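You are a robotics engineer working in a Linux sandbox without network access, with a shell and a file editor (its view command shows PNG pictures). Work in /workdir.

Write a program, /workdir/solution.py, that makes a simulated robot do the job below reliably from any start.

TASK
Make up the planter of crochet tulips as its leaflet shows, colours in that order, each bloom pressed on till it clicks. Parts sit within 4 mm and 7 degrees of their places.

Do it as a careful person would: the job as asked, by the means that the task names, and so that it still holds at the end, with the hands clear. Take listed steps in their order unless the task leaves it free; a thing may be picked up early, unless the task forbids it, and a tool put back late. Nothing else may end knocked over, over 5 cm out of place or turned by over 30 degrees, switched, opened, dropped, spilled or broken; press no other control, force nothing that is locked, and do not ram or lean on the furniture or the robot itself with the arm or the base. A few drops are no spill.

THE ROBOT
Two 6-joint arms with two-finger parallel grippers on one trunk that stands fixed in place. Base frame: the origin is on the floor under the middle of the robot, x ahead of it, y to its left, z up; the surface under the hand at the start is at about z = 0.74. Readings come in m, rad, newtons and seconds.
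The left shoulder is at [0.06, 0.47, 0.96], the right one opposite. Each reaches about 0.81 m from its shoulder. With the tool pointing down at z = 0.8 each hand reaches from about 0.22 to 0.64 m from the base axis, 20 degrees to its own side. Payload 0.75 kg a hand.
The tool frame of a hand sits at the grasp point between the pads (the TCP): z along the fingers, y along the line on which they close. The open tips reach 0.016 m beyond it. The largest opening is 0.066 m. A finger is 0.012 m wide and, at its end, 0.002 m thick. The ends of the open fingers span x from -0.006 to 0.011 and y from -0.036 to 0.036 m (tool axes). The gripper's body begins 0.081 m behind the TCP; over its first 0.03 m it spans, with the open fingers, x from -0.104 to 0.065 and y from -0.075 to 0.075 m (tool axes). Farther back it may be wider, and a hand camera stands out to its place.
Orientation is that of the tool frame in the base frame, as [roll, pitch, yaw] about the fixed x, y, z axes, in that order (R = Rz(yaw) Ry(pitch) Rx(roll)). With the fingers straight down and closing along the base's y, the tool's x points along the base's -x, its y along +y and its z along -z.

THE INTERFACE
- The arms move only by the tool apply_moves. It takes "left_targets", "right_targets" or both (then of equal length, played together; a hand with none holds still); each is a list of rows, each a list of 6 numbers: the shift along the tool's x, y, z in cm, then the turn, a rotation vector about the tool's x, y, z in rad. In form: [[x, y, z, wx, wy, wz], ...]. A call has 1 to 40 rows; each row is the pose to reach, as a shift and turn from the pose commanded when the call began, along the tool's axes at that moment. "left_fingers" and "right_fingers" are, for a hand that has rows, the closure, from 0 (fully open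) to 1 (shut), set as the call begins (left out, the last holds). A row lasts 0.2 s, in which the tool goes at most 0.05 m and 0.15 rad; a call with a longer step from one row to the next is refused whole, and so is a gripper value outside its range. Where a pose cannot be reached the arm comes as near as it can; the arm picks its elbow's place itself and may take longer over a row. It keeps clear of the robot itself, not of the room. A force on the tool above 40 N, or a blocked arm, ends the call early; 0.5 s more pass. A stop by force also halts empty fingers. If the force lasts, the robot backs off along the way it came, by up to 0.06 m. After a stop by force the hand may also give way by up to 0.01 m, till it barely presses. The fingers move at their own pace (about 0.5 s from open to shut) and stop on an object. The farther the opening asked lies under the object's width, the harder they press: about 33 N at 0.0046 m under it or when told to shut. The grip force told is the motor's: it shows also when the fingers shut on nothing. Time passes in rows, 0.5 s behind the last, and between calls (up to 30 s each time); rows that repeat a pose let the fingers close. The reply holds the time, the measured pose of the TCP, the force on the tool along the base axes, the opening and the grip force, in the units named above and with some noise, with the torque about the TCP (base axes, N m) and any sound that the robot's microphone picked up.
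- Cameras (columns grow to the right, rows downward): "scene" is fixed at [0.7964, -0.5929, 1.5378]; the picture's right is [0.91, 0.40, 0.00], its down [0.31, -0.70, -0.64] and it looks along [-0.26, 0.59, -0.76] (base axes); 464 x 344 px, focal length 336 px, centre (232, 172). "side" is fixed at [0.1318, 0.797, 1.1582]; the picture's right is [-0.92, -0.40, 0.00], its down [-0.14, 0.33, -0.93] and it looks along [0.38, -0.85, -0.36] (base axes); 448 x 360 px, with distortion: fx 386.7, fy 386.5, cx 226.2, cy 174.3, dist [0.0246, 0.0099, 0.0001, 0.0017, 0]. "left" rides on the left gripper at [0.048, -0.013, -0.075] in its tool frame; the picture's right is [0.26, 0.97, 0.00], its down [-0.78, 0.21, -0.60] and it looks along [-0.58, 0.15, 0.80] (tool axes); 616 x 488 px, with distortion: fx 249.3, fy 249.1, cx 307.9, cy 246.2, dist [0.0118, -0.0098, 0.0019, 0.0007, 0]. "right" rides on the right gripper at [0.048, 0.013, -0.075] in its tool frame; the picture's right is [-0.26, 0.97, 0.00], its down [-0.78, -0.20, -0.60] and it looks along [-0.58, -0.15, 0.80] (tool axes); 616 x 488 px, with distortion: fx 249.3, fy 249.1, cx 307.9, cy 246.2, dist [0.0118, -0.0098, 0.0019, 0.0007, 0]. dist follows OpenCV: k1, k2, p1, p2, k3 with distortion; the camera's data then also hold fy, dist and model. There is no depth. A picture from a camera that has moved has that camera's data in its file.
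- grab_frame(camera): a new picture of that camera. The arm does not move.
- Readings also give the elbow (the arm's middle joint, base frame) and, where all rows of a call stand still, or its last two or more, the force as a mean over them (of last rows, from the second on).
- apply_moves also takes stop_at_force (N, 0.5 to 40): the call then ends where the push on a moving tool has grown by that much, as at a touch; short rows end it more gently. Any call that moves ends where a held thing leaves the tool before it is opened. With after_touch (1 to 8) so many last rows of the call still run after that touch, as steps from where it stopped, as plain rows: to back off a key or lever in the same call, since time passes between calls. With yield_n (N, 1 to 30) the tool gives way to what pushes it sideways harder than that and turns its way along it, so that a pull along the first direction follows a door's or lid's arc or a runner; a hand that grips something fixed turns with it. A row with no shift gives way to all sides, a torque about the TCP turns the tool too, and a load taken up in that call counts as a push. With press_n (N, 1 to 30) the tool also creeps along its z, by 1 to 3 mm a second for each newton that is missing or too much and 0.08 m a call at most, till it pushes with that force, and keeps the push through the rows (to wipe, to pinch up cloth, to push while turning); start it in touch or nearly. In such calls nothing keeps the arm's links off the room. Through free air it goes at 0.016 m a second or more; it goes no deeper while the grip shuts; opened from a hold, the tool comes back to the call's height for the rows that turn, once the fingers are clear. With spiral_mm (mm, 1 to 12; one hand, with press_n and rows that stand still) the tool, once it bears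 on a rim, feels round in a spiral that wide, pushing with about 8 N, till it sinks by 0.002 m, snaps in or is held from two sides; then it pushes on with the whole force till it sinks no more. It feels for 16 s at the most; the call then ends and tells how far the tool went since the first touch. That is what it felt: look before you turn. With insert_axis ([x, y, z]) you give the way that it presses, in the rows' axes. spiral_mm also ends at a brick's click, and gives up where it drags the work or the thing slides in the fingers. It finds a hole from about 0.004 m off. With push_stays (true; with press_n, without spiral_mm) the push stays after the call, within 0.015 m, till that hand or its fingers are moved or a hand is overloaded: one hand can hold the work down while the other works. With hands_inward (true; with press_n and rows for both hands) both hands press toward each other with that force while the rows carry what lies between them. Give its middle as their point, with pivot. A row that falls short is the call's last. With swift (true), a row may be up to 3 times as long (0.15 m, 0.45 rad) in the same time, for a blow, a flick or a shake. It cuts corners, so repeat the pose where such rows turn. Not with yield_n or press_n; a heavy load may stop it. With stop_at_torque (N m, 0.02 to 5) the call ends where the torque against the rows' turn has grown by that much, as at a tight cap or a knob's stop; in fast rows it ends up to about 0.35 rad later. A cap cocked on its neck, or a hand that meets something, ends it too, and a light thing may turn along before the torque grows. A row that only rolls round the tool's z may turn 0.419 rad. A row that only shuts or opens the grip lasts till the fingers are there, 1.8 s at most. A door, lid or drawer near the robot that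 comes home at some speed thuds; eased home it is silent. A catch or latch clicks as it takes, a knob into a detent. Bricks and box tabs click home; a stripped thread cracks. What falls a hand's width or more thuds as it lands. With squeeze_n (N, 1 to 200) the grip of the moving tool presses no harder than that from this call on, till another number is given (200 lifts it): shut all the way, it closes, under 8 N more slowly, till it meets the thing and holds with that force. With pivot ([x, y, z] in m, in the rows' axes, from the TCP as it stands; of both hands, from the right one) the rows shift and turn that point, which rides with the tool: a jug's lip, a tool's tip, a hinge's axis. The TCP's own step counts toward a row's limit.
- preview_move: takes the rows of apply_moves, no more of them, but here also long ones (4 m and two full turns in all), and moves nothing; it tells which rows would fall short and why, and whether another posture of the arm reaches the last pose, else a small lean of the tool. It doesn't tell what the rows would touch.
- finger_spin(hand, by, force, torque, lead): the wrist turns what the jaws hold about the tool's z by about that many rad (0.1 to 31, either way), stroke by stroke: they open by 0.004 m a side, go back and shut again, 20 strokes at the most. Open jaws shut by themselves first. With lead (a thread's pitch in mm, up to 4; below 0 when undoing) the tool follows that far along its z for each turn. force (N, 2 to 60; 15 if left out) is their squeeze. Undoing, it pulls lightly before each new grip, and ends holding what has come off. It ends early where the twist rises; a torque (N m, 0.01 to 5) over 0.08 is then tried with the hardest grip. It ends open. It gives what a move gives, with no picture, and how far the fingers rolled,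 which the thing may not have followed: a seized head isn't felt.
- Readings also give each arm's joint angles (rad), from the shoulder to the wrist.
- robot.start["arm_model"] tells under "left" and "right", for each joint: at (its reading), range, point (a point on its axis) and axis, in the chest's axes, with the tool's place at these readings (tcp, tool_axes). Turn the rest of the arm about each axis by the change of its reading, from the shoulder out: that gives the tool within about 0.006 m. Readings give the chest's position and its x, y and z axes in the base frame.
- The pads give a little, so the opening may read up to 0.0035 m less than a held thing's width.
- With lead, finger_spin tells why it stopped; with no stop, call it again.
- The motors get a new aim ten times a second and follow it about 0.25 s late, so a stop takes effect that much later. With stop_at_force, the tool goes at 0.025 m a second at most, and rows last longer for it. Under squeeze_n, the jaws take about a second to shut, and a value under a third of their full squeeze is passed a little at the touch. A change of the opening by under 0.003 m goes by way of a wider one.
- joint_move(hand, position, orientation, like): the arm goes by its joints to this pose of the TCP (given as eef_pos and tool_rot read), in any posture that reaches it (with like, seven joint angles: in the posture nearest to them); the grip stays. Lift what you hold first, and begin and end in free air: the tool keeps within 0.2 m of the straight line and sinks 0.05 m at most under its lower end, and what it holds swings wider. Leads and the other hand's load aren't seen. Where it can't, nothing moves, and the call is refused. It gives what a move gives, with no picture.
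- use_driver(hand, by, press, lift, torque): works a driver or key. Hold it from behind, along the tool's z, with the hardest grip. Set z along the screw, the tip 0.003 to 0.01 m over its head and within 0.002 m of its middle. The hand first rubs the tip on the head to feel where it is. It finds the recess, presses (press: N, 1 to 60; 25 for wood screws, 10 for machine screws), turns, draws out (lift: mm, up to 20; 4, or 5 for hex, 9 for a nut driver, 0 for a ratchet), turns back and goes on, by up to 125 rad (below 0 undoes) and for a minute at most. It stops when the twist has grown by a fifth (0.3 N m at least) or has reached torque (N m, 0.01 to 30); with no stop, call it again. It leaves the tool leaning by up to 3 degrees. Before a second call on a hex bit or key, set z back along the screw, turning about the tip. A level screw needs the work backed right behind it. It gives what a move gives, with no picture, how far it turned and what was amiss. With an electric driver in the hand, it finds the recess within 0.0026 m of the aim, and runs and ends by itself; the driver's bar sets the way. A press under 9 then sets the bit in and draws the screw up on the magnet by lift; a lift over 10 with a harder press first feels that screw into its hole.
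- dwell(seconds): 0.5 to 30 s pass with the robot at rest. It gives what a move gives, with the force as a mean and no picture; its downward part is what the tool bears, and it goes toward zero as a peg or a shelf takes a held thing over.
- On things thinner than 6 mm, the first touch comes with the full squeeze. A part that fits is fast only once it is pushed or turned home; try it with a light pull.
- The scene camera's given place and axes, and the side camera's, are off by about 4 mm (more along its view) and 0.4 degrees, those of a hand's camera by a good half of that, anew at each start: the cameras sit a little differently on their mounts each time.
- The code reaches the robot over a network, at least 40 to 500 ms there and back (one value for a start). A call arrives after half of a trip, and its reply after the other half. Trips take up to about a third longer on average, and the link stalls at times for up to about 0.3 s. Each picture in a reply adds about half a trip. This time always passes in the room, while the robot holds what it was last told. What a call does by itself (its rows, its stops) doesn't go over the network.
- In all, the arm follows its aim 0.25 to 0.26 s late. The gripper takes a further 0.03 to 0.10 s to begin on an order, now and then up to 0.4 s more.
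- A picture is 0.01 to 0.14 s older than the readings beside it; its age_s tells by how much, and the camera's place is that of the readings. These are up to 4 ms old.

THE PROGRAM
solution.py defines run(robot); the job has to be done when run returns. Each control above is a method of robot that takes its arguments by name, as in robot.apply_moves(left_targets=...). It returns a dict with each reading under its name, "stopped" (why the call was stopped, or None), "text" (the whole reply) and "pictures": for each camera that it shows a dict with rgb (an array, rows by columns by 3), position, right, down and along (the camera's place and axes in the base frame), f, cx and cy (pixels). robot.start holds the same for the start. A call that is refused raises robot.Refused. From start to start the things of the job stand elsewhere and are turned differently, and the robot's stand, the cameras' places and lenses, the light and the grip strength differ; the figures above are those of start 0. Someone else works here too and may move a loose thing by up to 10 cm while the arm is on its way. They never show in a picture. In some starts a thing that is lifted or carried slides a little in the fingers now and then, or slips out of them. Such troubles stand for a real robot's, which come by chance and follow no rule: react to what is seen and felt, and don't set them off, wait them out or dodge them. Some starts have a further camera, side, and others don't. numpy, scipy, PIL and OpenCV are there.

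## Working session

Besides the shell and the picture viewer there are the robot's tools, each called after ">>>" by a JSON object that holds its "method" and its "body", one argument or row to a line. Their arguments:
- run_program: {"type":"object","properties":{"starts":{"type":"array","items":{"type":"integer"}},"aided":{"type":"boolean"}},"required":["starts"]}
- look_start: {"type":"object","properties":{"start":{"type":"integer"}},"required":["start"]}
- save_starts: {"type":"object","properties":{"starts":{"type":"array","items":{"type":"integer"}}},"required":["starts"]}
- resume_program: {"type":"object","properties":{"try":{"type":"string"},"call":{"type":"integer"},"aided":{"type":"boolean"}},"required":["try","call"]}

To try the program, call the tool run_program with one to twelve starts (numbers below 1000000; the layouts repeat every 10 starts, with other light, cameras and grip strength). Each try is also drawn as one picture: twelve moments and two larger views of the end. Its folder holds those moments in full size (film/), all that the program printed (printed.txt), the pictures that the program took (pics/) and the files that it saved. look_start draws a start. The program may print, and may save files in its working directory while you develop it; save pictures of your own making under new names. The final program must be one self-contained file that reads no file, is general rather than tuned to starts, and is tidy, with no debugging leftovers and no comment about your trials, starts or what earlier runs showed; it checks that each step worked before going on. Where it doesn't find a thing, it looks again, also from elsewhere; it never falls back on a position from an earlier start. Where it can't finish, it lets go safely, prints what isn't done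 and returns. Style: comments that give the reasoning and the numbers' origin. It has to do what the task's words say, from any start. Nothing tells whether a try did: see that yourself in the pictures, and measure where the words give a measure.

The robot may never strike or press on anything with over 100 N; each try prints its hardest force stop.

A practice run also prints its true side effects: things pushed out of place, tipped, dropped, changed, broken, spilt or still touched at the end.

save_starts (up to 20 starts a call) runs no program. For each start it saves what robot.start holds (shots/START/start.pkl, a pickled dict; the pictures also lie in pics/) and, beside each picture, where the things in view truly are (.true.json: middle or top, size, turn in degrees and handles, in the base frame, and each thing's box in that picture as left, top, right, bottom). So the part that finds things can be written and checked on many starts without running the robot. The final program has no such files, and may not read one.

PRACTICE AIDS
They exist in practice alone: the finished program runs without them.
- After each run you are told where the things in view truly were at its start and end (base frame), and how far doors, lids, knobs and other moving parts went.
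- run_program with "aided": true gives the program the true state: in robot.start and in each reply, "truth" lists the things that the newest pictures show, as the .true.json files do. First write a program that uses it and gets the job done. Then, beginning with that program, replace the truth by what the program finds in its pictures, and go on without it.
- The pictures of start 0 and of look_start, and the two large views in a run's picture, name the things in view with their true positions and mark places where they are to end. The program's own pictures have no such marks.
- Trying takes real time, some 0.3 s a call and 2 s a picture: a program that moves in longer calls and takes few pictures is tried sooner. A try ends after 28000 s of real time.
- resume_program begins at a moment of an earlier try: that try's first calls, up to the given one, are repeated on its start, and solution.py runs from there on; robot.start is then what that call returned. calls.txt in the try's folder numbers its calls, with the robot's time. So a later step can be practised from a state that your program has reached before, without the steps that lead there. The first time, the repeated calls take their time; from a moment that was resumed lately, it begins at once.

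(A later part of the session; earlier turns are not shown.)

```bash
cd /workdir && cat src/80_job.py src/85_run.py
```

```text
# ----------------------------------------------------------------------------
# Deciding which part goes where next
# ----------------------------------------------------------------------------

CORRIDOR = 45 * MM  # beside the dragged planter, for the hand on its wall
SPINE = np.outer(np.linspace(-130, 130, 9), [1, 0, 0]) * MM  # the planter lies within PLANTER_RADIUS of these
PLANTER_RADIUS = 43 * MM


def drag_paths(start, sites, bend, count=13):
    """Poses on the ways from start to sites. The larger bend is, the later they go sideways."""
    share = np.linspace(0, 1, count)
    shift, turned = sites.p - start.p, wrap(yaw_of(sites) - yaw_of(start), np.pi)
    return standing(start.p[0] + np.multiply.outer(shift[..., 0], share),
                    start.p[1] + np.multiply.outer(shift[..., 1], share ** bend),
                    yaw_of(start) + np.multiply.outer(turned, share))


def swept(part, paths):
    """Whether the planter, dragged along each of these paths, would come too close to a part."""
    gaps = level_gaps(part.skin, paths.place(SPINE)).min(-1)
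    return gaps.min(-1) < np.minimum(PLANTER_RADIUS + CORRIDOR, gaps[..., 0] - 4 * MM)


class Planner(Worker):
    def __init__(self, robot):
        super().__init__(robot)
        self.root = Slot(PLANTER_KIND, part=self.planter)
        self.steps = []  # the leaflet's steps, each a list of slots
        self.decided = False  # whether the planter's site is chosen
        self.path = None  # along which the planter is still to be dragged
        self.random = np.random.default_rng(0)  # a plan that fails is tried with other resting places next time

    def lay_out(self, colours):
        """The leaflet's steps: pad, stems, leaves, blooms in these colours from the left, toadstool."""
        pad = Slot(PAD_KIND, self.root)
        stems = [Slot(STEM_KIND, pad, (*hole[:2], rise)) for hole, rise in zip(HOLES, STEM_RISES)]
        self.steps = [[pad], stems, [Slot(LEAVES_KIND, stem, (0, 0, -stem.offset[2])) for stem in stems],
                      [Slot(BLOOM_KINDS[colour], stem) for colour, stem in zip(colours, stems)],
                      [Slot(TOADSTOOL_KIND, pad, (*HOLES[5, :2], 0))]]

    @property
    def slots(self):
        return [slot for step in self.steps for slot in step]

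    @property
    def site(self):
        """Where the planter is to be filled, with its first hole on the robot's left."""
        if self.pad.fitted:
            return self.pad.pose @ standing(0, 0, z=-PAD_KIND.seat)
        return leftward(self.path[-1] if self.path else self.planter.pose)

    def loose(self, kind=None):
        return [part for part in self.placed([self.planter, self.rack])
                if not part.fitted and kind in (None, part.kind)]

    def movable(self):
        """The loose parts that can stand about on the table."""
        return [part for part in self.loose() if part.kind is not STEM_KIND]

    def finished(self, site):
        """Points on the planter with all its flowers."""
        return np.vstack([slot.planned(site).place(slot.kind.shape.skin) for slot in [self.root] + self.slots[:-1]])

    def spaces(self, without=(), extra=()):
        """Each arm's space, with the other arm parked."""
        return [self.space(arm, without, [arm.other.parked], extra) for arm in self.arms]

    def bare_spaces(self, *extra):
        """The same, as if the rack were the only part on the table."""
        return self.spaces([part for part in self.parts if part is not self.rack], extra)

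    def picking_costs(self, parts, planter):
        """How hard it is to take each part with these points for the planter, and no loose part in the way."""
        spaces = self.bare_spaces(planter)
        return np.array([min(Stop(space, part.kind, part.pose[None], part.kind.holds).cheapest() for space in spaces)
                         for part in parts])

    def choose_site(self):
        """Find the place for the planter at which the job is easiest, and the way there.

        Where it stands, an arm seldom reaches both a part and that part's hole.
        """
        start, parts = self.planter.pose, self.movable()
        x, y, turned = np.mgrid[0.3:0.62:0.02, -0.16:0.2:0.02, -45:46:15].reshape(3, -1)
        turned = np.r_[0, turned] * DEG
        sites = leftward(standing(np.r_[start.p[0], x], np.r_[start.p[1], y], yaw_of(start) + turned))
        fixed = np.vstack([self.clutter.skin, self.rack.skin])
        rest = np.array([part.kind.resting_cost for part in parts])
        bends, costs, before = (1, 3, 8), [], self.picking_costs(parts, self.planter.skin)
        for bend in bends:
            paths = drag_paths(start, sites, bend)
            gaps = level_gaps(fixed, paths.place(SPINE)).min(-1) - PLANTER_RADIUS
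            free = gaps.min(1) > np.minimum(15 * MM, gaps[:, 0] - 2 * MM)
            cost = np.where(free, 0.1 * bend + 2 * np.clip(1 - gaps[:, -1] / (50 * MM), 0, 1), np.inf)
            for part, price in zip(parts, np.where(np.isfinite(before), rest, 30)):
                cost[free] += price * swept(part, paths[free])
            costs.append(cost)
        cost = np.min(costs, axis=0) + 8 * length(sites.p - start.p) + 4 * np.abs(turned)
        cost[1:] += 2  # for dragging it at all
        free = np.flatnonzero(np.isfinite(cost))
        for slot in self.slots:
            cost[free] += self.fitting_cost(slot, sites[free])

        def path_to(site):
            return drag_paths(start, sites[site], bends[np.argmin(costs, axis=0)[site]]) if site else None

        # The costs that ask for the room round the hand are slow to work out, so only the best sites get them.
        least, known = self.picking_costs(parts, np.zeros((0, 3))).clip(max=30), set()
        while cost.argmin() not in known:
            best = cost.argmin()
            known.add(best)
            if len(known) > 25:
                cost[np.setdiff1d(free, list(known))] = np.inf
            early = np.minimum(before, self.picking_costs(parts, sites[best].place(PLANTER.skin))) + rest
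            cost[best] += (np.minimum(self.picking_costs(parts, self.finished(sites[best])), early).clip(max=30) - least).sum()
            cost[best] += self.closing_cost(sites[best])
            if best:
                cost[best] += min(first_move(*self.drag_stops(path_to(best)[[0, -1]], self.bare_spaces())).cost, 10)
        self.path, self.decided = path_to(cost.argmin()), True

    def fitting_cost(self, slot, sites):
        """The arms' strain in filling a slot with the planter at each site, with a rest on the way if need be."""
        kind, costs = slot.kind, []
        holds = [hold for hold in kind.holds if hold.fits and hold.tilt == 45 and (kind is PAD_KIND or hold.dislike < 0.3)]
        dislike = np.array([hold.dislike for hold in holds])
        for space in self.spaces():
            goal = Stop(space, kind, slot.planned(sites), holds, slot.hover).strain + dislike
            if kind is TOADSTOOL_KIND:  # the flowers beside it leave room only for a hand that points toward them
                goal = goal[:, np.r_[-5:6]]
            starts = Stop(space, kind, stacked([part.pose for part in self.parts if part.kind is kind]), holds).strain.min(1)
            costs.append((goal.min(1) + np.minimum(starts.min(0), kind.resting_cost)).min(1))
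        # Both arms must get near: one to hold the part and one to watch.
        farther = np.max([length(slot.planned(sites).p - arm.chain.shoulder) for arm in self.arms], axis=0)
        return np.minimum(np.min(costs, axis=0), 30) + 10 * np.maximum(farther - 0.8, 0)

    def closing_cost(self, site):
        """How hard it is to get the toadstool in beside the flowers. To change hands, it has to be laid down."""
        slot, kind = self.slots[-1], TOADSTOOL_KIND
        spaces = self.bare_spaces(self.finished(site))
        starts, goals = ([Stop(space, kind, pose[None], kind.holds, rise) for space in spaces]
                         for pose, rise in ((self.loose(kind)[0].pose, None), (slot.planned(site), slot.hover)))
        return min(first_move(starts, goals).cost, kind.resting_cost + min(goal.cheapest() for goal in goals), 30)

    def in_the_way(self):
        """The parts that the planter would run into, or that its flowers would put out of reach."""
        parts = [part for part in self.movable() if part is not self.pad]
        now, later = (self.picking_costs(parts, skin) for skin in (self.planter.skin, self.finished(self.site)))
        shut_in = [part for part, cost, then in zip(parts, now, later) if cost + part.kind.resting_cost < then]
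        return [part for part in self.movable() if part in shut_in or self.path and swept(part, self.path)]

    def drag_stops(self, path, spaces):
        """For each arm, the ways to take the planter at a path's start, and to leave it at its other poses."""
        starts, ends = ([Stop(space, PLANTER_KIND, poses, PLANTER_KIND.holds, rise) for space in spaces]
                        for poses, rise in ((path[:1], None), (path[1:], 0)))
        for stop in starts + ends:
            stop.cost[:, 1] = np.inf  # it can't be turned end for end
        return starts, ends

    def plan_drag(self):
        """The move that takes the planter farthest along its path, and that stretch of the path."""
        start, holds, spaces = self.planter.pose, PLANTER_KIND.holds, self.spaces([self.planter])
        path = self.path[min(length(self.path.p - start.p).argmin(), len(self.path.p) - 3):]
        share = np.linspace(0, 1, len(path.p))
        # The way begins where the planter truly is, and joins the planned one at its end.
        first = PLANTER_KIND.like(start, path[0])
        path = standing(*(path.p + np.outer(1 - share, first.p - path[0].p)).T[:2],
                        yaw_of(path) + (1 - share) * wrap(yaw_of(first) - yaw_of(path[0])))
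        starts, ends = self.drag_stops(path, spaces)
        while True:
            move = first_move(starts, ends, goal_cost=6 * (1 - share[1:]) + 2 * (share[1:] < 1))
            if not move.arm:
                raise Trouble("no hand can drag the planter")
            stretch, side = path[:length(path.p - move.target.p).argmin() + 1], self.arms.index(move.arm)
            q = move.arm.chain.solve(stretch @ move.hold.tool)
            free = (spaces[side].room(q, move.hold.width) > 5 * MM) & np.isfinite(move.arm.chain.strain(q))
            if free.all():
                return move, stretch
            ends[side].cost[max(free.argmin() - 1, 0):, :, holds.index(move.hold)] = np.inf

    def resting_places(self, part, rests=None):
        """Free places on the table for a part, in one of these rests, and what speaks against each."""
        kind, random = part.kind, self.random
        upright = part.pose.R[2, 2] > 0.9
        # A toadstool stands only on its point, and a stem not at all; all else is best left standing.
        rests = rests or (kind.rests[1:2] if kind in (TOADSTOOL_KIND, STEM_KIND) else kind.rests[:1 if upright else 2])
        count = 700 if kind.round and all(rest.R[2, 2] > 0.9 for rest in rests) else 2500  # more where its yaw matters
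        x, y, yaw = random.uniform((0.2, -0.42, 0), (0.66, 0.6, 2 * np.pi), (int(2.4 * count), 3)).T
        places = standing(x, y, yaw) @ stacked(rests)[random.integers(len(rests), size=len(x))]
        things = [self.clutter.skin] + [other.skin for other in self.placed([part])]
        for other in self.loose():  # the hand comes to a far part low over the table
            way = min((arm.chain.shoulder - other.pose.p for arm in self.arms), key=length) * [1, 1, 0]
            if other is not part and length(way) > 0.55:
                things.append(other.pose.p + np.outer(np.linspace(0, length(way) - 0.55, 20), unit(way)))
        skin = kind.shape.skin
        footprints = places.place(np.vstack([skin[random.choice(len(skin), 60)], kind.shape.corners[::7]]))
        gaps = level_gaps(np.vstack(things), footprints).min(1)
        if self.path:
            spines = self.path.place(SPINE).reshape(-1, 3)
            gaps = np.minimum(gaps, level_gaps(spines, footprints, 0.2).min(1) - PLANTER_RADIUS - CORRIDOR)
        free = gaps > 12 * MM
        cost = kind.resting_cost + 2 * np.clip(1 - gaps / (60 * MM), 0, 1) ** 2 + 2 * length(places.p - part.pose.p)
        best = np.flatnonzero(free)[np.argsort(cost[free])][:count]
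        return places[best], cost[best]

    def plan(self, parts, slot):
        """The best first move toward filling a slot with one of these parts, and that part."""
        for rests in (False, True):
            move, part = min([(self.plan_part(part, slot, rests), part) for part in parts], key=lambda pair: pair[0].cost)
            if move.cost < 2 * slot.kind.resting_cost:
                break
        return move, part

    def plan_aside(self, parts):
        """The best move that takes one of these parts to a place where it can wait, and that part."""
        moves = [(self.plan_part(part, self.open_slots(part.kind)[0], True, early=True), part) for part in parts]
        return min(moves, key=lambda pair: pair[0].cost)

    def plan_part(self, part, slot, rests, early=False):
        """The first move toward a slot, with rests on the table if allowed.

        A part that is moved early must rest, and at a place where it can be had when its turn has come.
        """
        kind = part.kind
        holds = [*kind.holds, *(kind.fallen_holds if part.pose.R[2, 2] < 0.9 else ())]
        now = later = self.spaces([part])
        if early:
            planter = self.site.place(PLANTER.skin) if part is self.pad else self.finished(self.site)
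            later = self.spaces([part, self.planter, self.pad], [planter])
        holder = next((arm for arm in self.arms if arm.held is part), None)
        if holder:
            holds.append(replace(holder.hold, tool=holder.grip.inverse(), dislike=0))
        seat = (slot.planned(self.site) if early else slot.pose).shifted(UP * kind.drop)
        starts = [Stop(space, kind, part.pose[None], holds) for space in now]
        goals = [Stop(space, kind, seat[None], holds, slot.hover - kind.drop) for space in now]
        for start, goal in zip(starts, goals):
            goal.cost[..., [not hold.fits for hold in holds]] = np.inf
            if early:
                goal.checked = set(np.ndindex(goal.cost.shape))
            if holder:
                start.cost[:], start.checked = np.inf, {(0, 0, len(holds) - 1)}
                start.cost[0, 0, -1] = 0 if start.arm is holder else np.inf
        places, cost = self.resting_places(part) if rests else (None, [])
        if not len(cost):
            return Move() if early else first_move(starts, goals)
        puts = [Stop(space, kind, places, holds, SETTING_RISE) for space in now]
        picks = [Stop(space, kind, places, holds) for space in later]
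        for pick in picks:
            pick.cost[..., len(holds) - bool(holder):] = np.inf
        return first_move(starts, goals, 0.0, puts, picks, cost, direct=not early)

    def plan_rough(self, part):
        """The move that gets hold of a part somehow, so that it can be laid down at a better place."""
        holds = rough_holds(part)
        starts = [Stop(space, part.kind, part.pose[None], holds) for space in self.spaces([part]) if holds]
        return first_move(starts, starts) if holds else Move()

    def plan_adjusting(self, slot):
        """The move that takes a slot's part as it sits and leaves it as it should sit, in the little room that there is."""
        part, holds = slot.part, [hold for hold in slot.kind.holds if hold.fits]
        poses = stacked([part.pose, part.kind.like(slot.plumb, part.pose)])
        stops = [Stop(space, part.kind, poses, holds, rise=0) for space in self.spaces([part])]
        while True:
            costs = np.array([stop.cost.sum(0) for stop in stops]) + [hold.dislike for hold in holds]
            side, turned, hold = np.unravel_index(costs.argmin(), costs.shape)
            stop, ways = stops[side], [(place, turned, hold) for place in range(2)]
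            if np.isinf(costs.min()):
                return Move()
            if stop.checked.issuperset(ways):
                return Move(costs.min(), stop.arm, holds[hold], stop.places[0, turned], away=stop.away, spare=stop.spare)
            for way in ways:
                stop.check(way)

    def open_slots(self, kind):
        """A kind's empty slots, in an order that keeps the filled ones out of the hand's way."""
        slots = [slot for slot in self.slots if slot.kind is kind and not slot.part]
        shoulder, site = self.arms[int(self.rack.pose.p[1] < 0)].chain.shoulder, self.site
        if kind is LEAVES_KIND:  # the far row first, since the hand comes from across
            ahead = site.R[:, 1] * np.sign(site.R[:, 1] @ (site.p - shoulder))
            return sorted(slots, key=lambda slot: -round(ahead @ (slot.planned(site).p - site.p) / (8 * MM)))
        return sorted(slots, key=lambda slot: -length(slot.planned(site).p - shoulder))


# ----------------------------------------------------------------------------
# The job
# ----------------------------------------------------------------------------

MOST_MOVES, MOST_TROUBLES = 120, 30  # the job takes 17 moves, and as many again for rests and checks


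class Job(Planner):
    inspected = None  # the step before which all earlier work has been looked over

    def carry_out(self, move, part, slot=None):
        if not move.arm:
            raise Trouble(f"there is no way to move the {part.kind.name}")
        if move.arm.held is not part:
            self.take(part, move)
        if move.spoilt:
            return
        if move.last:
            self.fit_in(move, slot)
        else:
            self.set_down(move.arm, move.target)

    def prepare(self):
        """Make one move toward having the planter at its site and room around it. Returns whether one was needed."""
        in_the_way = self.in_the_way()
        if in_the_way:
            move, part = self.plan_aside(in_the_way)
            if move.arm or self.path and any(swept(part, self.path) for part in in_the_way):
                self.carry_out(move, part)
                return True
        if self.path and misfit(PLANTER_KIND, self.planter.pose, self.path[-1]) < 5:
            self.path = None
        if self.path:
            self.drag(*self.plan_drag())
        return bool(self.path)

    def fill(self, step):
        """Make one move toward filling a step's slots."""
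        kinds = dict.fromkeys(slot.kind for slot in step if not slot.part)
        for slot in [slot for kind in kinds for slot in self.open_slots(kind)]:
            move, part = self.plan(self.loose(slot.kind), slot)
            if move.arm:
                return self.carry_out(move, part, slot)
        # Other parts stand too close to these, or they lie awkwardly.
        wanted = [part for kind in kinds for part in self.loose(kind)]
        places = np.array([part.pose.p for part in wanted])
        gaps = {part: level_gaps(part.skin, places, 0.15).min() for part in self.movable() if part not in wanted}
        for neighbour in sorted(gaps, key=gaps.get):
            move = self.plan_aside([neighbour])[0] if gaps[neighbour] < 0.15 else Move()
            if move.arm:
                return self.carry_out(move, neighbour)
        for part in wanted:
            move = self.plan_rough(part)
            if move.arm:
                return self.take(part, move)
        for part in wanted:
            part.lost = True  # it may lie otherwise than it seemed to
        raise Trouble(f"there is no way to fit the {part.kind.name}")

    def go_on_with(self, arm, step):
        """Move the part that a hand still holds. One that keeps missing is set down, to be taken anew."""
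        part = arm.held
        self.park(arm.other)
        slots = [slot for slot in self.open_slots(part.kind) if slot in step and not self.path]
        for slot in slots + [None] if arm.misses < 4 else [None] + slots:
            move = (self.plan([part], slot) if slot else self.plan_aside([part]))[0]
            if move.arm:
                return self.carry_out(move, part, slot)
        self.put_away(arm)

    def correct(self, slot):
        """Adjust a part that seems to sit badly, if a second look agrees."""
        slot.corrections += 1
        self.inspect([slot])
        if not slot.done:
            move, self.inspected = self.plan_adjusting(slot), None
            if move.arm:
                self.adjust(slot, move)

    def advance(self):
        """Make the next move. Returns whether anything was left to do."""
        step = next((step for step in self.steps if not all(slot.settled for slot in step)), [])
        holder = next((arm for arm in self.arms if arm.held), None)
        askew = next((slot for slot in step if slot.part and not slot.settled), None)
        if holder:
            self.go_on_with(holder, step)
        elif askew:
            self.correct(askew)
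        elif step != self.inspected:  # parts may have been brushed or have sunk aside; a stem sits well if its bloom does
            self.inspected = step
            self.inspect([slot for later in self.steps[2:] for slot in later if slot.part])
        elif not step:
            return False
        elif self.pad.fitted or not self.prepare():
            self.fill(step)
        return True

    def inspect(self, slots):
        """Measure the parts in these slots anew, from two sides and from so far that the pad shows too."""
        views, spots = [], []
        for slot in slots:
            spot = np.r_[slot.plumb.p[:2], self.pad.pose.place(HOLES[0])[2]]
            if all(length(spot - other) > 70 * MM for other in spots):  # a picture takes in the next holes too
                spots.append(spot)
                arm, eyes = min(self.arms, key=lambda arm: length(arm.chain.shoulder - spot)), []
                self.park(arm.other)
                for _ in range(2):
                    views.append(self.watch(arm, spot + np.outer([0, 60, 120], UP) * MM, eyes, 0.2, self.parts))
                    eyes.append(views[-1].pose.p)
        for slot in slots:
            self.check(slot, views)

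    def begin(self):
        """Calibrate, find the kit and read the leaflet."""
        colours = read_leaflet(self.survey()) or read_leaflet(self.tour((0.04, 0, -0.02)))
        if not colours:
            raise Hopeless("the leaflet can't be read")
        print("The leaflet shows, from the left:", ", ".join(colours))
        self.lay_out(colours)

    def work(self):
        troubles = 0
        for _ in range(MOST_MOVES):
            try:
                self.decided &= not self.planter.lost
                if self.planter.lost or not any(arm.held for arm in self.arms):
                    self.search()
                if not self.decided and not self.pad.fitted:
                    self.choose_site()
                if not self.advance():
                    return
            except Trouble as trouble:
                print(f"Trouble: {trouble}.")
                troubles += 1
                if troubles > MOST_TROUBLES:
                    break
                for arm in sorted(self.arms, key=lambda arm: arm.held is not None):
                    self.retreat(arm)
        raise Hopeless("too much went wrong")

    def put_away(self, arm):
        """Put a held part down on the nearest free spot, just as it hangs in the fingers."""
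        part, pose = arm.held, arm.tool @ arm.grip
        rest = Pose(-(part.kind.shape.corners @ pose.R[2]).min() * UP, pose.R)
        stop = Stop(self.space(arm), part.kind, self.resting_places(part, [rest])[0],
                    [Hold(arm.grip.inverse(), arm.hold.width)], SETTING_RISE)
        self.set_down(arm, stop.places[stop.best()[:2]])

    def finish(self):
        """Leave the hands empty and clear of everything."""
        for arm in self.arms:
            with contextlib.suppress(Trouble):
                if arm.held:
                    self.put_away(arm)
            with contextlib.suppress(Trouble):
                if arm.held:
                    self.let_go(arm)
            self.retreat(arm)


def run(robot):
    job = Job(robot)
    try:
        job.begin()
        job.work()
    except (Hopeless, Trouble) as reason:
        print(f"Giving up: {reason}.")
    finally:
        job.finish()
    undone = [slot.kind.name for slot in job.slots if not slot.done] if job.slots else ["all parts"]
    print("Not fitted as they should be: " + ", ".join(undone) if undone else "The planter is made up.")
```

```bash
cd /workdir && cat src/50_planning.py src/40_fitting.py
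```

```text
# ----------------------------------------------------------------------------
# Planning: room for the hand, routes, holds and places to watch from
# ----------------------------------------------------------------------------

LEAST_ROOM, GOOD_ROOM = 1.5 * MM, 12 * MM  # at a slow, measured pose
TRAVEL_ROOM = 20 * MM  # on the move, where the arm trails and cuts corners
TRAVEL_HEIGHT = 85 * MM  # over the tallest loose part, which someone may have moved
LINK_RADIUS = 40 * MM
BETWEEN_ARMS = 15 * MM  # extra, since the robot's own guard bends the moves before they touch


class NoWay(Trouble):
    """The arm has not moved, as it found no free way."""


def link_axes(arm, q):
    """Points along the upper arm and the forearm."""
    elbow, wrist = arm.chain.links(q)[:2]
    share = np.linspace(0, 1, 9)[:, None]
    return np.concatenate([elbow[..., None, :] + share * (end - elbow)[..., None, :]
                           for end in (arm.chain.shoulder, wrist)], axis=-2)


def hand_corners(opening):
    finger = FINGER.corners + [0, opening / 2, 0]
    return np.vstack([finger, finger * [1, -1, 1], HAND_BODY.corners])


def height(tools, opening, load=None):
    """The gap between hand and table in each pose; load holds points of a held part, in the tool frame."""
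    points = np.vstack([hand_corners(opening)] + [load] * (load is not None))
    return (tools.R[..., 2, :] @ points.T).min(-1) + tools.p[..., 2] - TABLE_Z


def off_trunk(tools):
    """The gap between the hand's corners and the robot's trunk in each pose."""
    x, z = (tools.R[..., k, :] @ HAND_BODY.corners.T + tools.p[..., k, None] for k in (0, 2))
    return np.maximum(x - TRUNK_X, z - TRUNK_Z).min(-1)


def tightness(room):
    """What speaks against a pose with so little room."""
    return np.where(room < LEAST_ROOM, np.inf, 3 * np.maximum(1 - room / GOOD_ROOM, 0) ** 2)


def arm_skin(arm, q, opening):
    """Points on the surface of an arm and its hand."""
    finger = FINGER.skin[::3] + [0, opening / 2, 0]
    hand = np.vstack([finger, finger * [1, -1, 1], HAND_BODY.skin[::12]])
    ball = LINK_RADIUS * unit([way for way in itertools.product((-1, 0, 1), repeat=3) if any(way)])
    return np.vstack([arm.chain.tool(q).place(hand), (link_axes(arm, q)[:, None] + ball).reshape(-1, 3)])


class Space:
    """The things that one arm has to keep clear of: the table, points on things and on the other arm."""

    def __init__(self, arm, things, other_arm=np.zeros((0, 3))):
        self.arm = arm
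        self.tree = cKDTree(np.vstack([things, other_arm]))
        self.points = np.ascontiguousarray(self.tree.data.T, np.float32)
        self.extra = np.r_[np.zeros(len(things)), np.full(len(other_arm), BETWEEN_ARMS)]

    def room(self, q, opening, load=None, enough=TRAVEL_ROOM):
        """The smallest gap to anything in each posture, up to enough."""
        tools, corners = self.arm.chain.tool(q), hand_corners(opening)
        room = np.minimum(height(tools, opening, load), self._gaps(link_axes(self.arm, q), LINK_RADIUS, enough))
        if load is not None:
            room = np.minimum(room, self._gaps(tools.place(load), 2 * MM, enough))
        low, high = corners.min(0) - enough - BETWEEN_ARMS, corners.max(0) + enough + BETWEEN_ARMS
        for k in np.flatnonzero(room > 0):
            x, y, z = np.float32(tools.R[k].T) @ self.points - np.float32(tools.p[k] @ tools.R[k])[:, None]
            y = np.abs(y)
            near = np.flatnonzero((x > low[0]) & (x < high[0]) & (y < high[1]) & (z > low[2]) & (z < high[2]))
            local = np.c_[x[near], y[near], z[near]]
            gaps = np.minimum(HAND_BODY.gap(local), FINGER.gap(local - [0, opening / 2, 0]))
            room[k] = (gaps - self.extra[near]).min(initial=room[k])
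        return room

    def _gaps(self, centres, radius, enough):
        gaps, nearest = self.tree.query(centres, distance_upper_bound=enough + BETWEEN_ARMS + radius)
        return (gaps - radius - np.r_[self.extra, 0][nearest]).min(-1, initial=enough)

    def route(self, start, goal, opening, load=None):
        """Postures from start to goal: the shortest free way over a few points between them.

        The ends may be tight and low; the room and the height asked for grow with the distance from them.
        """
        chain, ends = self.arm.chain, np.array([start, goal])
        tools, end_room = chain.tool(ends), self.room(ends, opening, load)
        end_height = height(tools, opening, load)
        vias = [chain.solve(tools.shifted(UP * up * MM - tools.R[..., 2] * back * MM))
                for up, back in ((0, 50), (0, 100), (50, 0), (50, 50), (100, 0), (60, 120), (170, 60))]
        random = np.random.default_rng(0)
        mixes = random.dirichlet([1] * 3, 30) @ np.vstack([vias[-1], self.arm.parked]) + random.normal(0, 0.15, (30, 6))
        nodes = np.vstack(vias + [self.arm.parked, mixes])
        nodes = np.vstack([ends, nodes[chain.possible(nodes)]])
        sweep = length((nodes[:, None] - nodes) * [0.5, 0.5, 0.4, 0.15, 0.2, 0.1])  # about what the hand moves
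        cost, free = sweep + 0.03, set()

        def leg(i, j):
            return np.linspace(nodes[i], nodes[j], int(sweep[i, j] / (12 * MM)) + 3)

        def blocked(i, j):
            q = leg(i, j)
            way = chain.tool(q).p[:, None] - tools.p
            need = np.minimum((end_room - 2 * MM + 0.25 * np.maximum(length(way) - 60 * MM, 0)).min(1), TRAVEL_ROOM)
            high = np.minimum((end_height - 10 * MM + 0.5 * length(way[..., :2])).min(1), TRAVEL_HEIGHT)
            return (height(chain.tool(q), opening, load) < high).any() or (self.room(q, opening, load) < need).any()

        while True:
            before = sparse.csgraph.dijkstra(cost, indices=0, return_predecessors=True)[1]
            if before[1] < 0:
                raise NoWay(f"there is no free way for the {self.arm.side} arm")
            way = [1]
            while way[0]:
                way.insert(0, before[way[0]])
            for i, j in zip(way, way[1:]):
                if (i, j) not in free and blocked(i, j):
                    cost[i, j] = cost[j, i] = np.inf
                    break
                free.add((i, j))
            else:
                return np.vstack([leg(i, j)[1:] for i, j in zip(way, way[1:])])


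SETTING_RISE = 30 * MM  # a part is set down on the table from so high
WIDE, LOOSE = 16 * MM, 8 * MM  # the spare opening with which the hand comes to a part and leaves it
WITHDRAWAL = (12 * MM, 40 * MM)  # an opened hand leaves by so much up and back


def backed_off(tools, away):
    """Tool poses shifted up and back by away, but not toward either jaw."""
    across = tools.R[..., 1]
    return tools.shifted((UP - across * across[..., 2:]) * away[0] - tools.R[..., 2] * away[1])


def rough_holds(part):
    """Any pinches that the open hand can get round, for a part that lies so that no proper hold can be had.

    A pinch is judged by nine lines from pad to pad: most must pass through the part, about equally far.
    """
    kind, skin, holds = part.kind, part.skin, []
    pose, across = kind.turned(part.pose)[0], np.arange(-33, 34) * MM
    lines = np.array(block((1 * MM, 4.5 * MM, 8 * MM), across, (5 * MM, 9.5 * MM, 14 * MM)))
    spots = pose.place([hull.points.mean(0) for hull in kind.shape.hulls] + [hold.tool.place(PINCH) for hold in kind.holds[::5]])
    for spot, heading, tilt, bank in itertools.product(spots, range(0, 360, 15), (10, 30, 45), (0, -15, 15)):
        R = leaning(heading * DEG, tilt * DEG) @ about(0, bank * DEG)
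        tool = Pose(spot - R @ PINCH, R)
        tool = tool.shifted(UP * max(2 * MM - height(tool, 40 * MM), 0))
        inside = kind.shape.gap(pose.local(tool.place(lines))).reshape(3, -1, 3) < 0.3 * MM
        pieces, _ = ndimage.label(inside.any((0, 2)))  # of two blades, only the one at the spot is meant
        inside &= (pieces == pieces[np.argmax((pieces > 0) / (np.abs(across) + MM))])[:, None]
        hit = inside.any(1)
        if hit.sum() < 6:
            continue
        first, last = across[inside.argmax(1)[hit]], -across[inside[:, ::-1].argmax(1)[hit]]
        tool = tool.shifted(R[:, 1] * (first.min() + last.max()) / 2)
        dislike = ((np.ptp(first) + np.ptp(last)) / (8 * MM)) ** 2 + (9 - hit.sum()) / 2 + length(pose.local(spot) - kind.shape.middle) / (30 * MM)
        hold = Hold(pose.inverse() @ tool, last.max() - first.min(), dislike, fits=False, squeeze=12, rough=True)
        local = np.vstack([backed_off(tool, np.multiply(kind.approach, share)).local(skin) for share in (0, 0.2, 0.5)])
        local[:, 1] = np.abs(local[:, 1]) - hold.opening(WIDE) / 2
        holds += [hold] * bool(dislike < 8 and FINGER.gap(local).min() > 2 * MM)
    return holds


class Stop:
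    """The ways in which an arm could take a part from some places, or leave it there.

    There is a way for each place, each turn in which the part looks the same and
    each hold. At first a way costs only the arm's strain and the nearness of trunk and
    table; the room between other things, which is slow to work out, is added on demand.
    """

    def __init__(self, space, kind, places, holds, rise=None):
        """Without rise the part is taken; else it is brought down from so high above."""
        self.space, self.arm, self.holds, self.checked = space, space.arm, holds, set()
        self.rise, self.away, self.spare = (kind.lift, kind.approach, WIDE) if rise is None else (rise, WITHDRAWAL, LOOSE)
        self.places = kind.turned(places)
        chain, tools = self.arm.chain, self.places[:, :, None] @ stacked([hold.tool for hold in holds])
        near = length(tools.p - chain.hand * tools.R[..., 2] - chain.shoulder) < chain.upper + chain.fore
        sensible = near & (tools.R[..., 2, 2] < -0.25) & (np.abs(tools.R[..., 2, 1]) < 0.45)  # from above, jaws fairly level
        q = self.postures(tools[sensible])
        # Where the wrist would spin on so short a way, it is nearly straight in between.
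        smooth = np.abs(q - q[:, :1]).max((1, 2), initial=0) < 1.2
        strain = chain.strain(q)
        cramp = tightness(np.minimum(off_trunk(tools[sensible]), off_trunk(backed_off(tools[sensible], self.away))))
        self.strain, self.cost = np.full((2,) + sensible.shape, np.inf)
        self.strain[sensible] = np.where(smooth, (strain[:, 0] + strain.max(1)) / 2 + cramp, np.inf)
        self.cost[sensible] = self.strain[sensible] + tightness(height(tools[sensible], holds[0].width + self.spare))

    def postures(self, tools):
        """At the part, on the open hand's way (two) and on the part's way straight up (three)."""
        poses = [backed_off(tools, np.multiply(self.away, share)) for share in (0, 0.35, 1)]
        poses += [tools.shifted(UP * self.rise * share) for share in (0.15, 0.5, 1)]
        return self.arm.chain.solve(stacked(poses, tools.p.ndim - 1))

    def check(self, way):
        space, hold = self.space, self.holds[way[2]]
        q = self.postures(self.places[way[:2]] @ hold.tool)
        room = space.room(q[:3], hold.opening(self.spare), enough=GOOD_ROOM).min()
        if room > LEAST_ROOM:
            room = min(room, space.room(q[3:], hold.width, enough=GOOD_ROOM).min())
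        self.cost[way] = self.strain[way] + tightness(room)
        self.checked.add(way)

    def best(self):
        """The cheapest way: its place, turn and hold."""
        while True:
            way = np.unravel_index(self.cost.argmin(), self.cost.shape)
            if way in self.checked or np.isinf(self.cost[way]):
                return way
            self.check(way)

    def cheapest(self):
        return self.cost[self.best()]


@dataclass
class Move:
    """The first move of a plan: an arm takes a part at source and leaves it at target."""
    cost: float = np.inf  # of the whole plan
    arm: Arm = None
    hold: Hold = None
    source: Pose = None
    target: Pose = None
    last: bool = True
    away: tuple = None  # from where the open hand comes
    spare: float = None  # and with how much spare opening

    @property
    def spoilt(self):
        """Whether the part has turned so far in the fingers that the move has to be planned anew."""
        return length(rotvec_of(self.arm.grip.R @ self.hold.tool.R)) > 6 * DEG


def first_move(starts, goals, goal_cost=0.0, puts=(), picks=(), stage_cost=0.0, direct=True):
    """The cheapest plan from starts to goals, with up to two rests on the table between.

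    starts, goals, puts and picks have a Stop for each arm; a grip is
    an arm together with a hold. Room is checked only along the best plan so far.
    """
    def costs(stops):
        return np.concatenate([stop.cost.min(1) for stop in stops], axis=1)  # by place and grip

    def way(stops, place, grip):
        side, hold = divmod(grip, len(starts[0].holds))
        return stops[side], (place, stops[side].cost[place, :, hold].argmin(), hold)

    dislike = np.array([hold.dislike for stop in starts for hold in stop.holds])
    while True:
        start, goal = costs(starts)[0] + dislike, costs(goals) + np.reshape(goal_cost, (-1, 1))
        onward, resting = [goal.min(0)], []
        if puts:
            put, pick = costs(puts), costs(picks) + dislike
            for _ in range(2):
                resting.append((pick + onward[-1]).min(1) + stage_cost)
                via = (put + resting[-1][:, None]).min(0)
                onward.append(np.minimum(onward[0], via))
            if not direct:
                onward[-1] = via
        grip = (start + onward[-1]).argmin()
        total, plan = start[grip] + onward[-1][grip], [way(starts, 0, grip)]
        if np.isinf(total):
            return Move()
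        for left in reversed(range(len(resting))):
            if onward[left + 1][grip] != onward[0][grip]:
                place = (put[:, grip] + resting[left]).argmin()
                plan.append(way(puts, place, grip))
                grip = (pick[place] + onward[left]).argmin()
                plan.append(way(picks, place, grip))
        plan.append(way(goals, goal[:, grip].argmin(), grip))
        unchecked = [(stop, index) for stop, index in plan[:1] + plan[:0:-1] if index not in stop.checked]
        if not unchecked:
            (start, source), (end, target) = plan[:2]
            return Move(total, start.arm, start.holds[source[2]], start.places[source[:2]], end.places[target[:2]],
                        len(plan) == 2, start.away, start.spare)
        stop, index = unchecked[0]
        stop.check(index)


def lookouts(space, points, parts, eyes, nearest, steepness):
    """Postures from which an arm's camera sees these points, the best first.

    A good one is near, is not hidden by the parts or a hand, and looks across
    the lines of sight from the eyes that have looked already, and down by about steepness.
    """
    arm, middle = space.arm, points.mean(0)
    around, up, far, lift, pan = (grid.ravel() for grid in np.meshgrid(
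        np.arange(0, 360, 15) * DEG, np.array([22, 33, 45, 60]) * DEG, nearest * np.array([1, 1.25, 1.55, 1.95, 2.45, 3.4]),
        np.array([2, 12, 22]) * DEG, np.array([-25, 0, 25]) * DEG))
    eye = middle + far[:, None] * (about(2, around) @ about(1, -up))[..., 0]
    tools = arm.looking(eye, eye + apply(about(2, pan), middle - eye), lift)
    q = arm.chain.solve(tools)
    strain = arm.chain.strain(q)
    able = strain < 2.5
    eye, tools, q, strain, around, up, far = (column[able] for column in (eye, tools, q, strain, around, up, far))
    seen = np.zeros(len(q))
    for point in points:
        rays = unit(eye - point)
        met = [hand_entry(arm.other.tool, arm.other.opening, point, rays),
               hand_entry(UPRIGHT, FULL_OPENING, arm.chain.mount().p, -apply(transposed(tools.R), rays), 4 * MM, body=False)]
        met += [part.met(point, rays) for part in parts]
        # What stands close behind is in the way too if it is green, like most that is measured.
        behind = [part.met(point, -rays, 2 * MM) for part in parts if part.kind in (STEM_KIND, LEAVES_KIND)]
        x, y, z = np.abs(apply(transposed(tools.R @ arm.chain.mount().R), rays).T)
        met.append(np.where((x < 1.1 * z) & (y < 0.85 * z), np.inf, 0))  # the picture spans 1.23 by 0.98 each way
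        seen += np.isinf(np.min(met, axis=0)) * (1 - 0.7 * np.isfinite(np.min(behind + [far * np.inf], axis=0)))
    worth = (seen / len(points)) ** 2 / far / (1 + strain / 2) / (1 + ((up - steepness) / (25 * DEG)) ** 2)
    for k, earlier in enumerate(eyes):
        apart = around - np.arctan2(*(earlier - middle)[1::-1])
        worth *= 0.1 + (np.sin(apart) ** 2 if k == 0 else np.minimum(wrap(apart) ** 2, 0.3))
    for k in np.argsort(-worth):
        if worth[k] > 0 and space.room(q[k:k + 1], FULL_OPENING)[0] >= TRAVEL_ROOM:
            yield q[k]


# ----------------------------------------------------------------------------
# Measuring parts: their outlines are fitted to the colour edges in the pictures
# ----------------------------------------------------------------------------

@dataclass
class Guess:
    """Where a shape is thought to be, and by how much that may be off.

    spread holds the likely shifts along and turns about the axes of frame (by
    default the base's axes at the shape's origin). The parts in screens may hide
    some of the shape; those in rivals have its colour, and spoil its outline from behind too.
    """
    shape: Solid
    pose: Pose
    spread: np.ndarray
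    frame: Pose = None
    screens: list = ()
    rivals: list = ()
    firm: bool = False  # true if it is not to be looked for farther away
    agreement: float = 0.0  # after a fit: the share of its outline that the pictures confirm
    shown: float = 0.0  # and how long the confirmed outline is, in all views together
    covariance: np.ndarray = None

    def __post_init__(self):
        self.frame = self.frame or Pose(self.pose.p, np.eye(3))

    def doubt(self, point):
        """After a fit: the standard error of a point of the shape, in the worst level direction."""
        lever = self.frame.local(self.pose.place(point))
        J = (self.frame.R @ np.c_[np.eye(3), -cross_matrix(lever)])[:2]
        return np.sqrt(np.linalg.eigvalsh(J @ self.covariance @ J.T)[-1])


def spread(shift_mm, turn_degrees):
    return np.r_[np.broadcast_to(shift_mm, 3) * MM, np.broadcast_to(turn_degrees, 3) * DEG]


@dataclass
class Trace:
    """The part of an outline that no hand hides, and how far out its edge is seen (or nan)."""
    points: np.ndarray
    outward: np.ndarray
    span: np.ndarray
    piece: np.ndarray
    pixel: np.ndarray
    offset: np.ndarray


def trace(guess, view, reach, fine):
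    """Look across the outline, up to reach each way, for where the piece's colour ends."""
    points, outward, span, piece = guess.shape.outline(guess.pose.local(view.pose.p))
    points, outward = guess.pose.place(points), outward @ guess.pose.R.T
    rays, usable = unit(points - view.pose.p), np.ones(len(points), bool)
    for part in guess.screens:
        usable &= part.met(view.pose.p, rays, 1.5 * MM) > (1 if part in guess.rivals else length(points - view.pose.p))
    points, outward, span, piece = points[usable], outward[usable], span[usable], piece[usable]
    pixel, at = view.pixel_size(points), view.project(points)
    across = (view.project(points + 0.1 * MM * outward) - at) / (0.1 * MM)
    pace = np.maximum(reach / 10, 0.45 * pixel)
    ticks = np.arange(-14.5, 15)
    samples = at[:, None] + (pace[:, None] * ticks)[..., None] * across[:, None]
    labels = view.labels_at(samples)
    own, hidden = guess.shape.accepts[piece[:, None], labels], labels == COLOUR["hidden"]
    if (own & (labels == COLOUR["white"])).any():  # white yarn ends where brighter paper or wall begins
        brightness = view.colours_at(samples).sum(-1)
        own &= (labels != COLOUR["white"]) | (brightness < 1.3 * np.percentile(brightness[:, :10], 75, axis=1)[:, None])

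    def windows(flags):
        return np.lib.stride_tricks.sliding_window_view(flags, 5, axis=1).mean(-1)

    places = ticks[5:-4] - 0.5
    drop = windows(own)[:, :-5] - windows(own)[:, 5:] - 2 * windows(hidden)[:, 5:]
    best = (drop - 0.02 * np.abs(places)).argmax(1)
    found = drop[np.arange(len(best)), best] > 0.5
    offset = np.where(found, places[best] * pace, np.nan)
    if fine and found.any():
        offset[found] = sharpen(view, at[found], across[found], offset[found])
    plain = found | ~hidden[:, 10:20].any(1)
    return Trace(points[plain], outward[plain], span[plain], piece[plain], pixel[plain], offset[plain])


def sharpen(view, at, across, offset):
    """Place edges to a fraction of a pixel: add up how much of the inner colour lies across each."""
    ticks = np.linspace(-2.75, 2.75, 12)
    pixel = 1 / length(across)
    for _ in range(3):
        places = offset[:, None] + pixel[:, None] * ticks
        colours = view.colours_at(at[:, None] + places[..., None] * across[:, None])
        outer = colours[:, -2:].mean(1)
        contrast = colours[:, :2].mean(1) - outer
        share = apply(colours[:, 2:-2] - outer[:, None], contrast) / (length(contrast)[:, None] ** 2 + 1)
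        offset = offset + pixel * np.clip((np.clip(share, -0.2, 1.2) - 0.5).sum(1) / 2, -1, 1)
    return np.where(length(contrast) > 12, offset, np.nan)


def fit(guesses, views, reach=8 * MM):
    """Move the guesses till their outlines lie on the edges in all views.

    Each view may turn by the 2 mrad that calibration leaves open. Shapes that are
    fitted together share that error, so it drops out of the way between them. Blur
    and shade may also swell each outline by 0.5 mm, so its size tells little of its distance.
    """
    per_view = [2e-3] * 3 + [0.5 * MM] * len(guesses)
    scale = np.r_[np.concatenate([guess.spread for guess in guesses]), per_view * len(views)]
    starts, x = [guess.frame.inverse() @ guess.pose for guess in guesses], np.zeros(len(scale))
    reaches = list(reach * 0.7 ** np.arange(max(np.log(reach / (2 * MM)) / np.log(1 / 0.7), 1))) + [0] * 3
    for reach in reaches:
        normal, slope = np.diag(scale ** -2), -x / scale ** 2
        for k, guess in enumerate(guesses):
            seen = guess.shown = 0.0
            for j, view in enumerate(views):
                edge = trace(guess, view, max(reach, 2 * MM), fine=not reach)
                seen += edge.span.sum()
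                found = np.isfinite(edge.offset)
                points, outward, span = edge.points[found], edge.outward[found], edge.span[found]
                facing = outward @ guess.frame.R
                J = np.c_[facing, np.cross(guess.frame.local(points) - x[6 * k:6 * k + 3], facing),
                          np.cross(points - view.pose.p, outward), np.ones(len(points))]
                first = 6 * len(guesses) + len(per_view) * j
                index = np.r_[6 * k:6 * k + 6, first:first + 3, first + 3 + k]
                miss = edge.offset[found] - J[:, 6:] @ x[index[6:]]
                # An edge is good to half a pixel, and stitches make it 0.4 mm rough.
                noise = np.hypot(0.5 * edge.pixel[found], 0.4 * MM)
                weight = span / (4 * MM) / noise ** 2 / (1 + (miss / (1.5 * noise + reach / 2)) ** 2) ** 2
                normal[np.ix_(index, index)] += J.T * weight @ J
                slope[index] += J.T * weight @ miss
                guess.shown += span[np.abs(miss) < 2 * noise].sum()
            guess.agreement = guess.shown / (seen + 10 * MM)
        covariance = np.linalg.inv(normal)
        x += covariance @ slope
        for k, guess in enumerate(guesses):
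            own = slice(6 * k, 6 * k + 6)
            guess.pose = guess.frame @ Pose(x[own][:3], turn(x[own][3:])) @ starts[k]
            guess.covariance = covariance[own, own]


def fit_widely(guesses, views, reach):
    """Like fit, but a guess that fits badly is also tried from starts that lie a few times its spread away."""
    firsts, random = [replace(guess, spread=2 * guess.spread) for guess in guesses], np.random.default_rng(0)
    fit(guesses, views, reach)
    moved = False
    for guess, first in zip(guesses, firsts):
        best = guess
        for x in random.normal(size=(20, 6)) * 1.3 * first.spread:
            if best.agreement > 0.6 or guess.firm:
                break
            other = replace(first, pose=first.frame @ Pose(x[:3], turn(x[3:])) @ first.frame.inverse() @ first.pose)
            fit([other], views, reach)
            if other.agreement > 0.5 and other.agreement * other.shown > 1.3 * best.agreement * best.shown:
                best, moved = other, True
        guess.pose = best.pose
    if moved:
        fit(guesses, views, 2 * MM)
```

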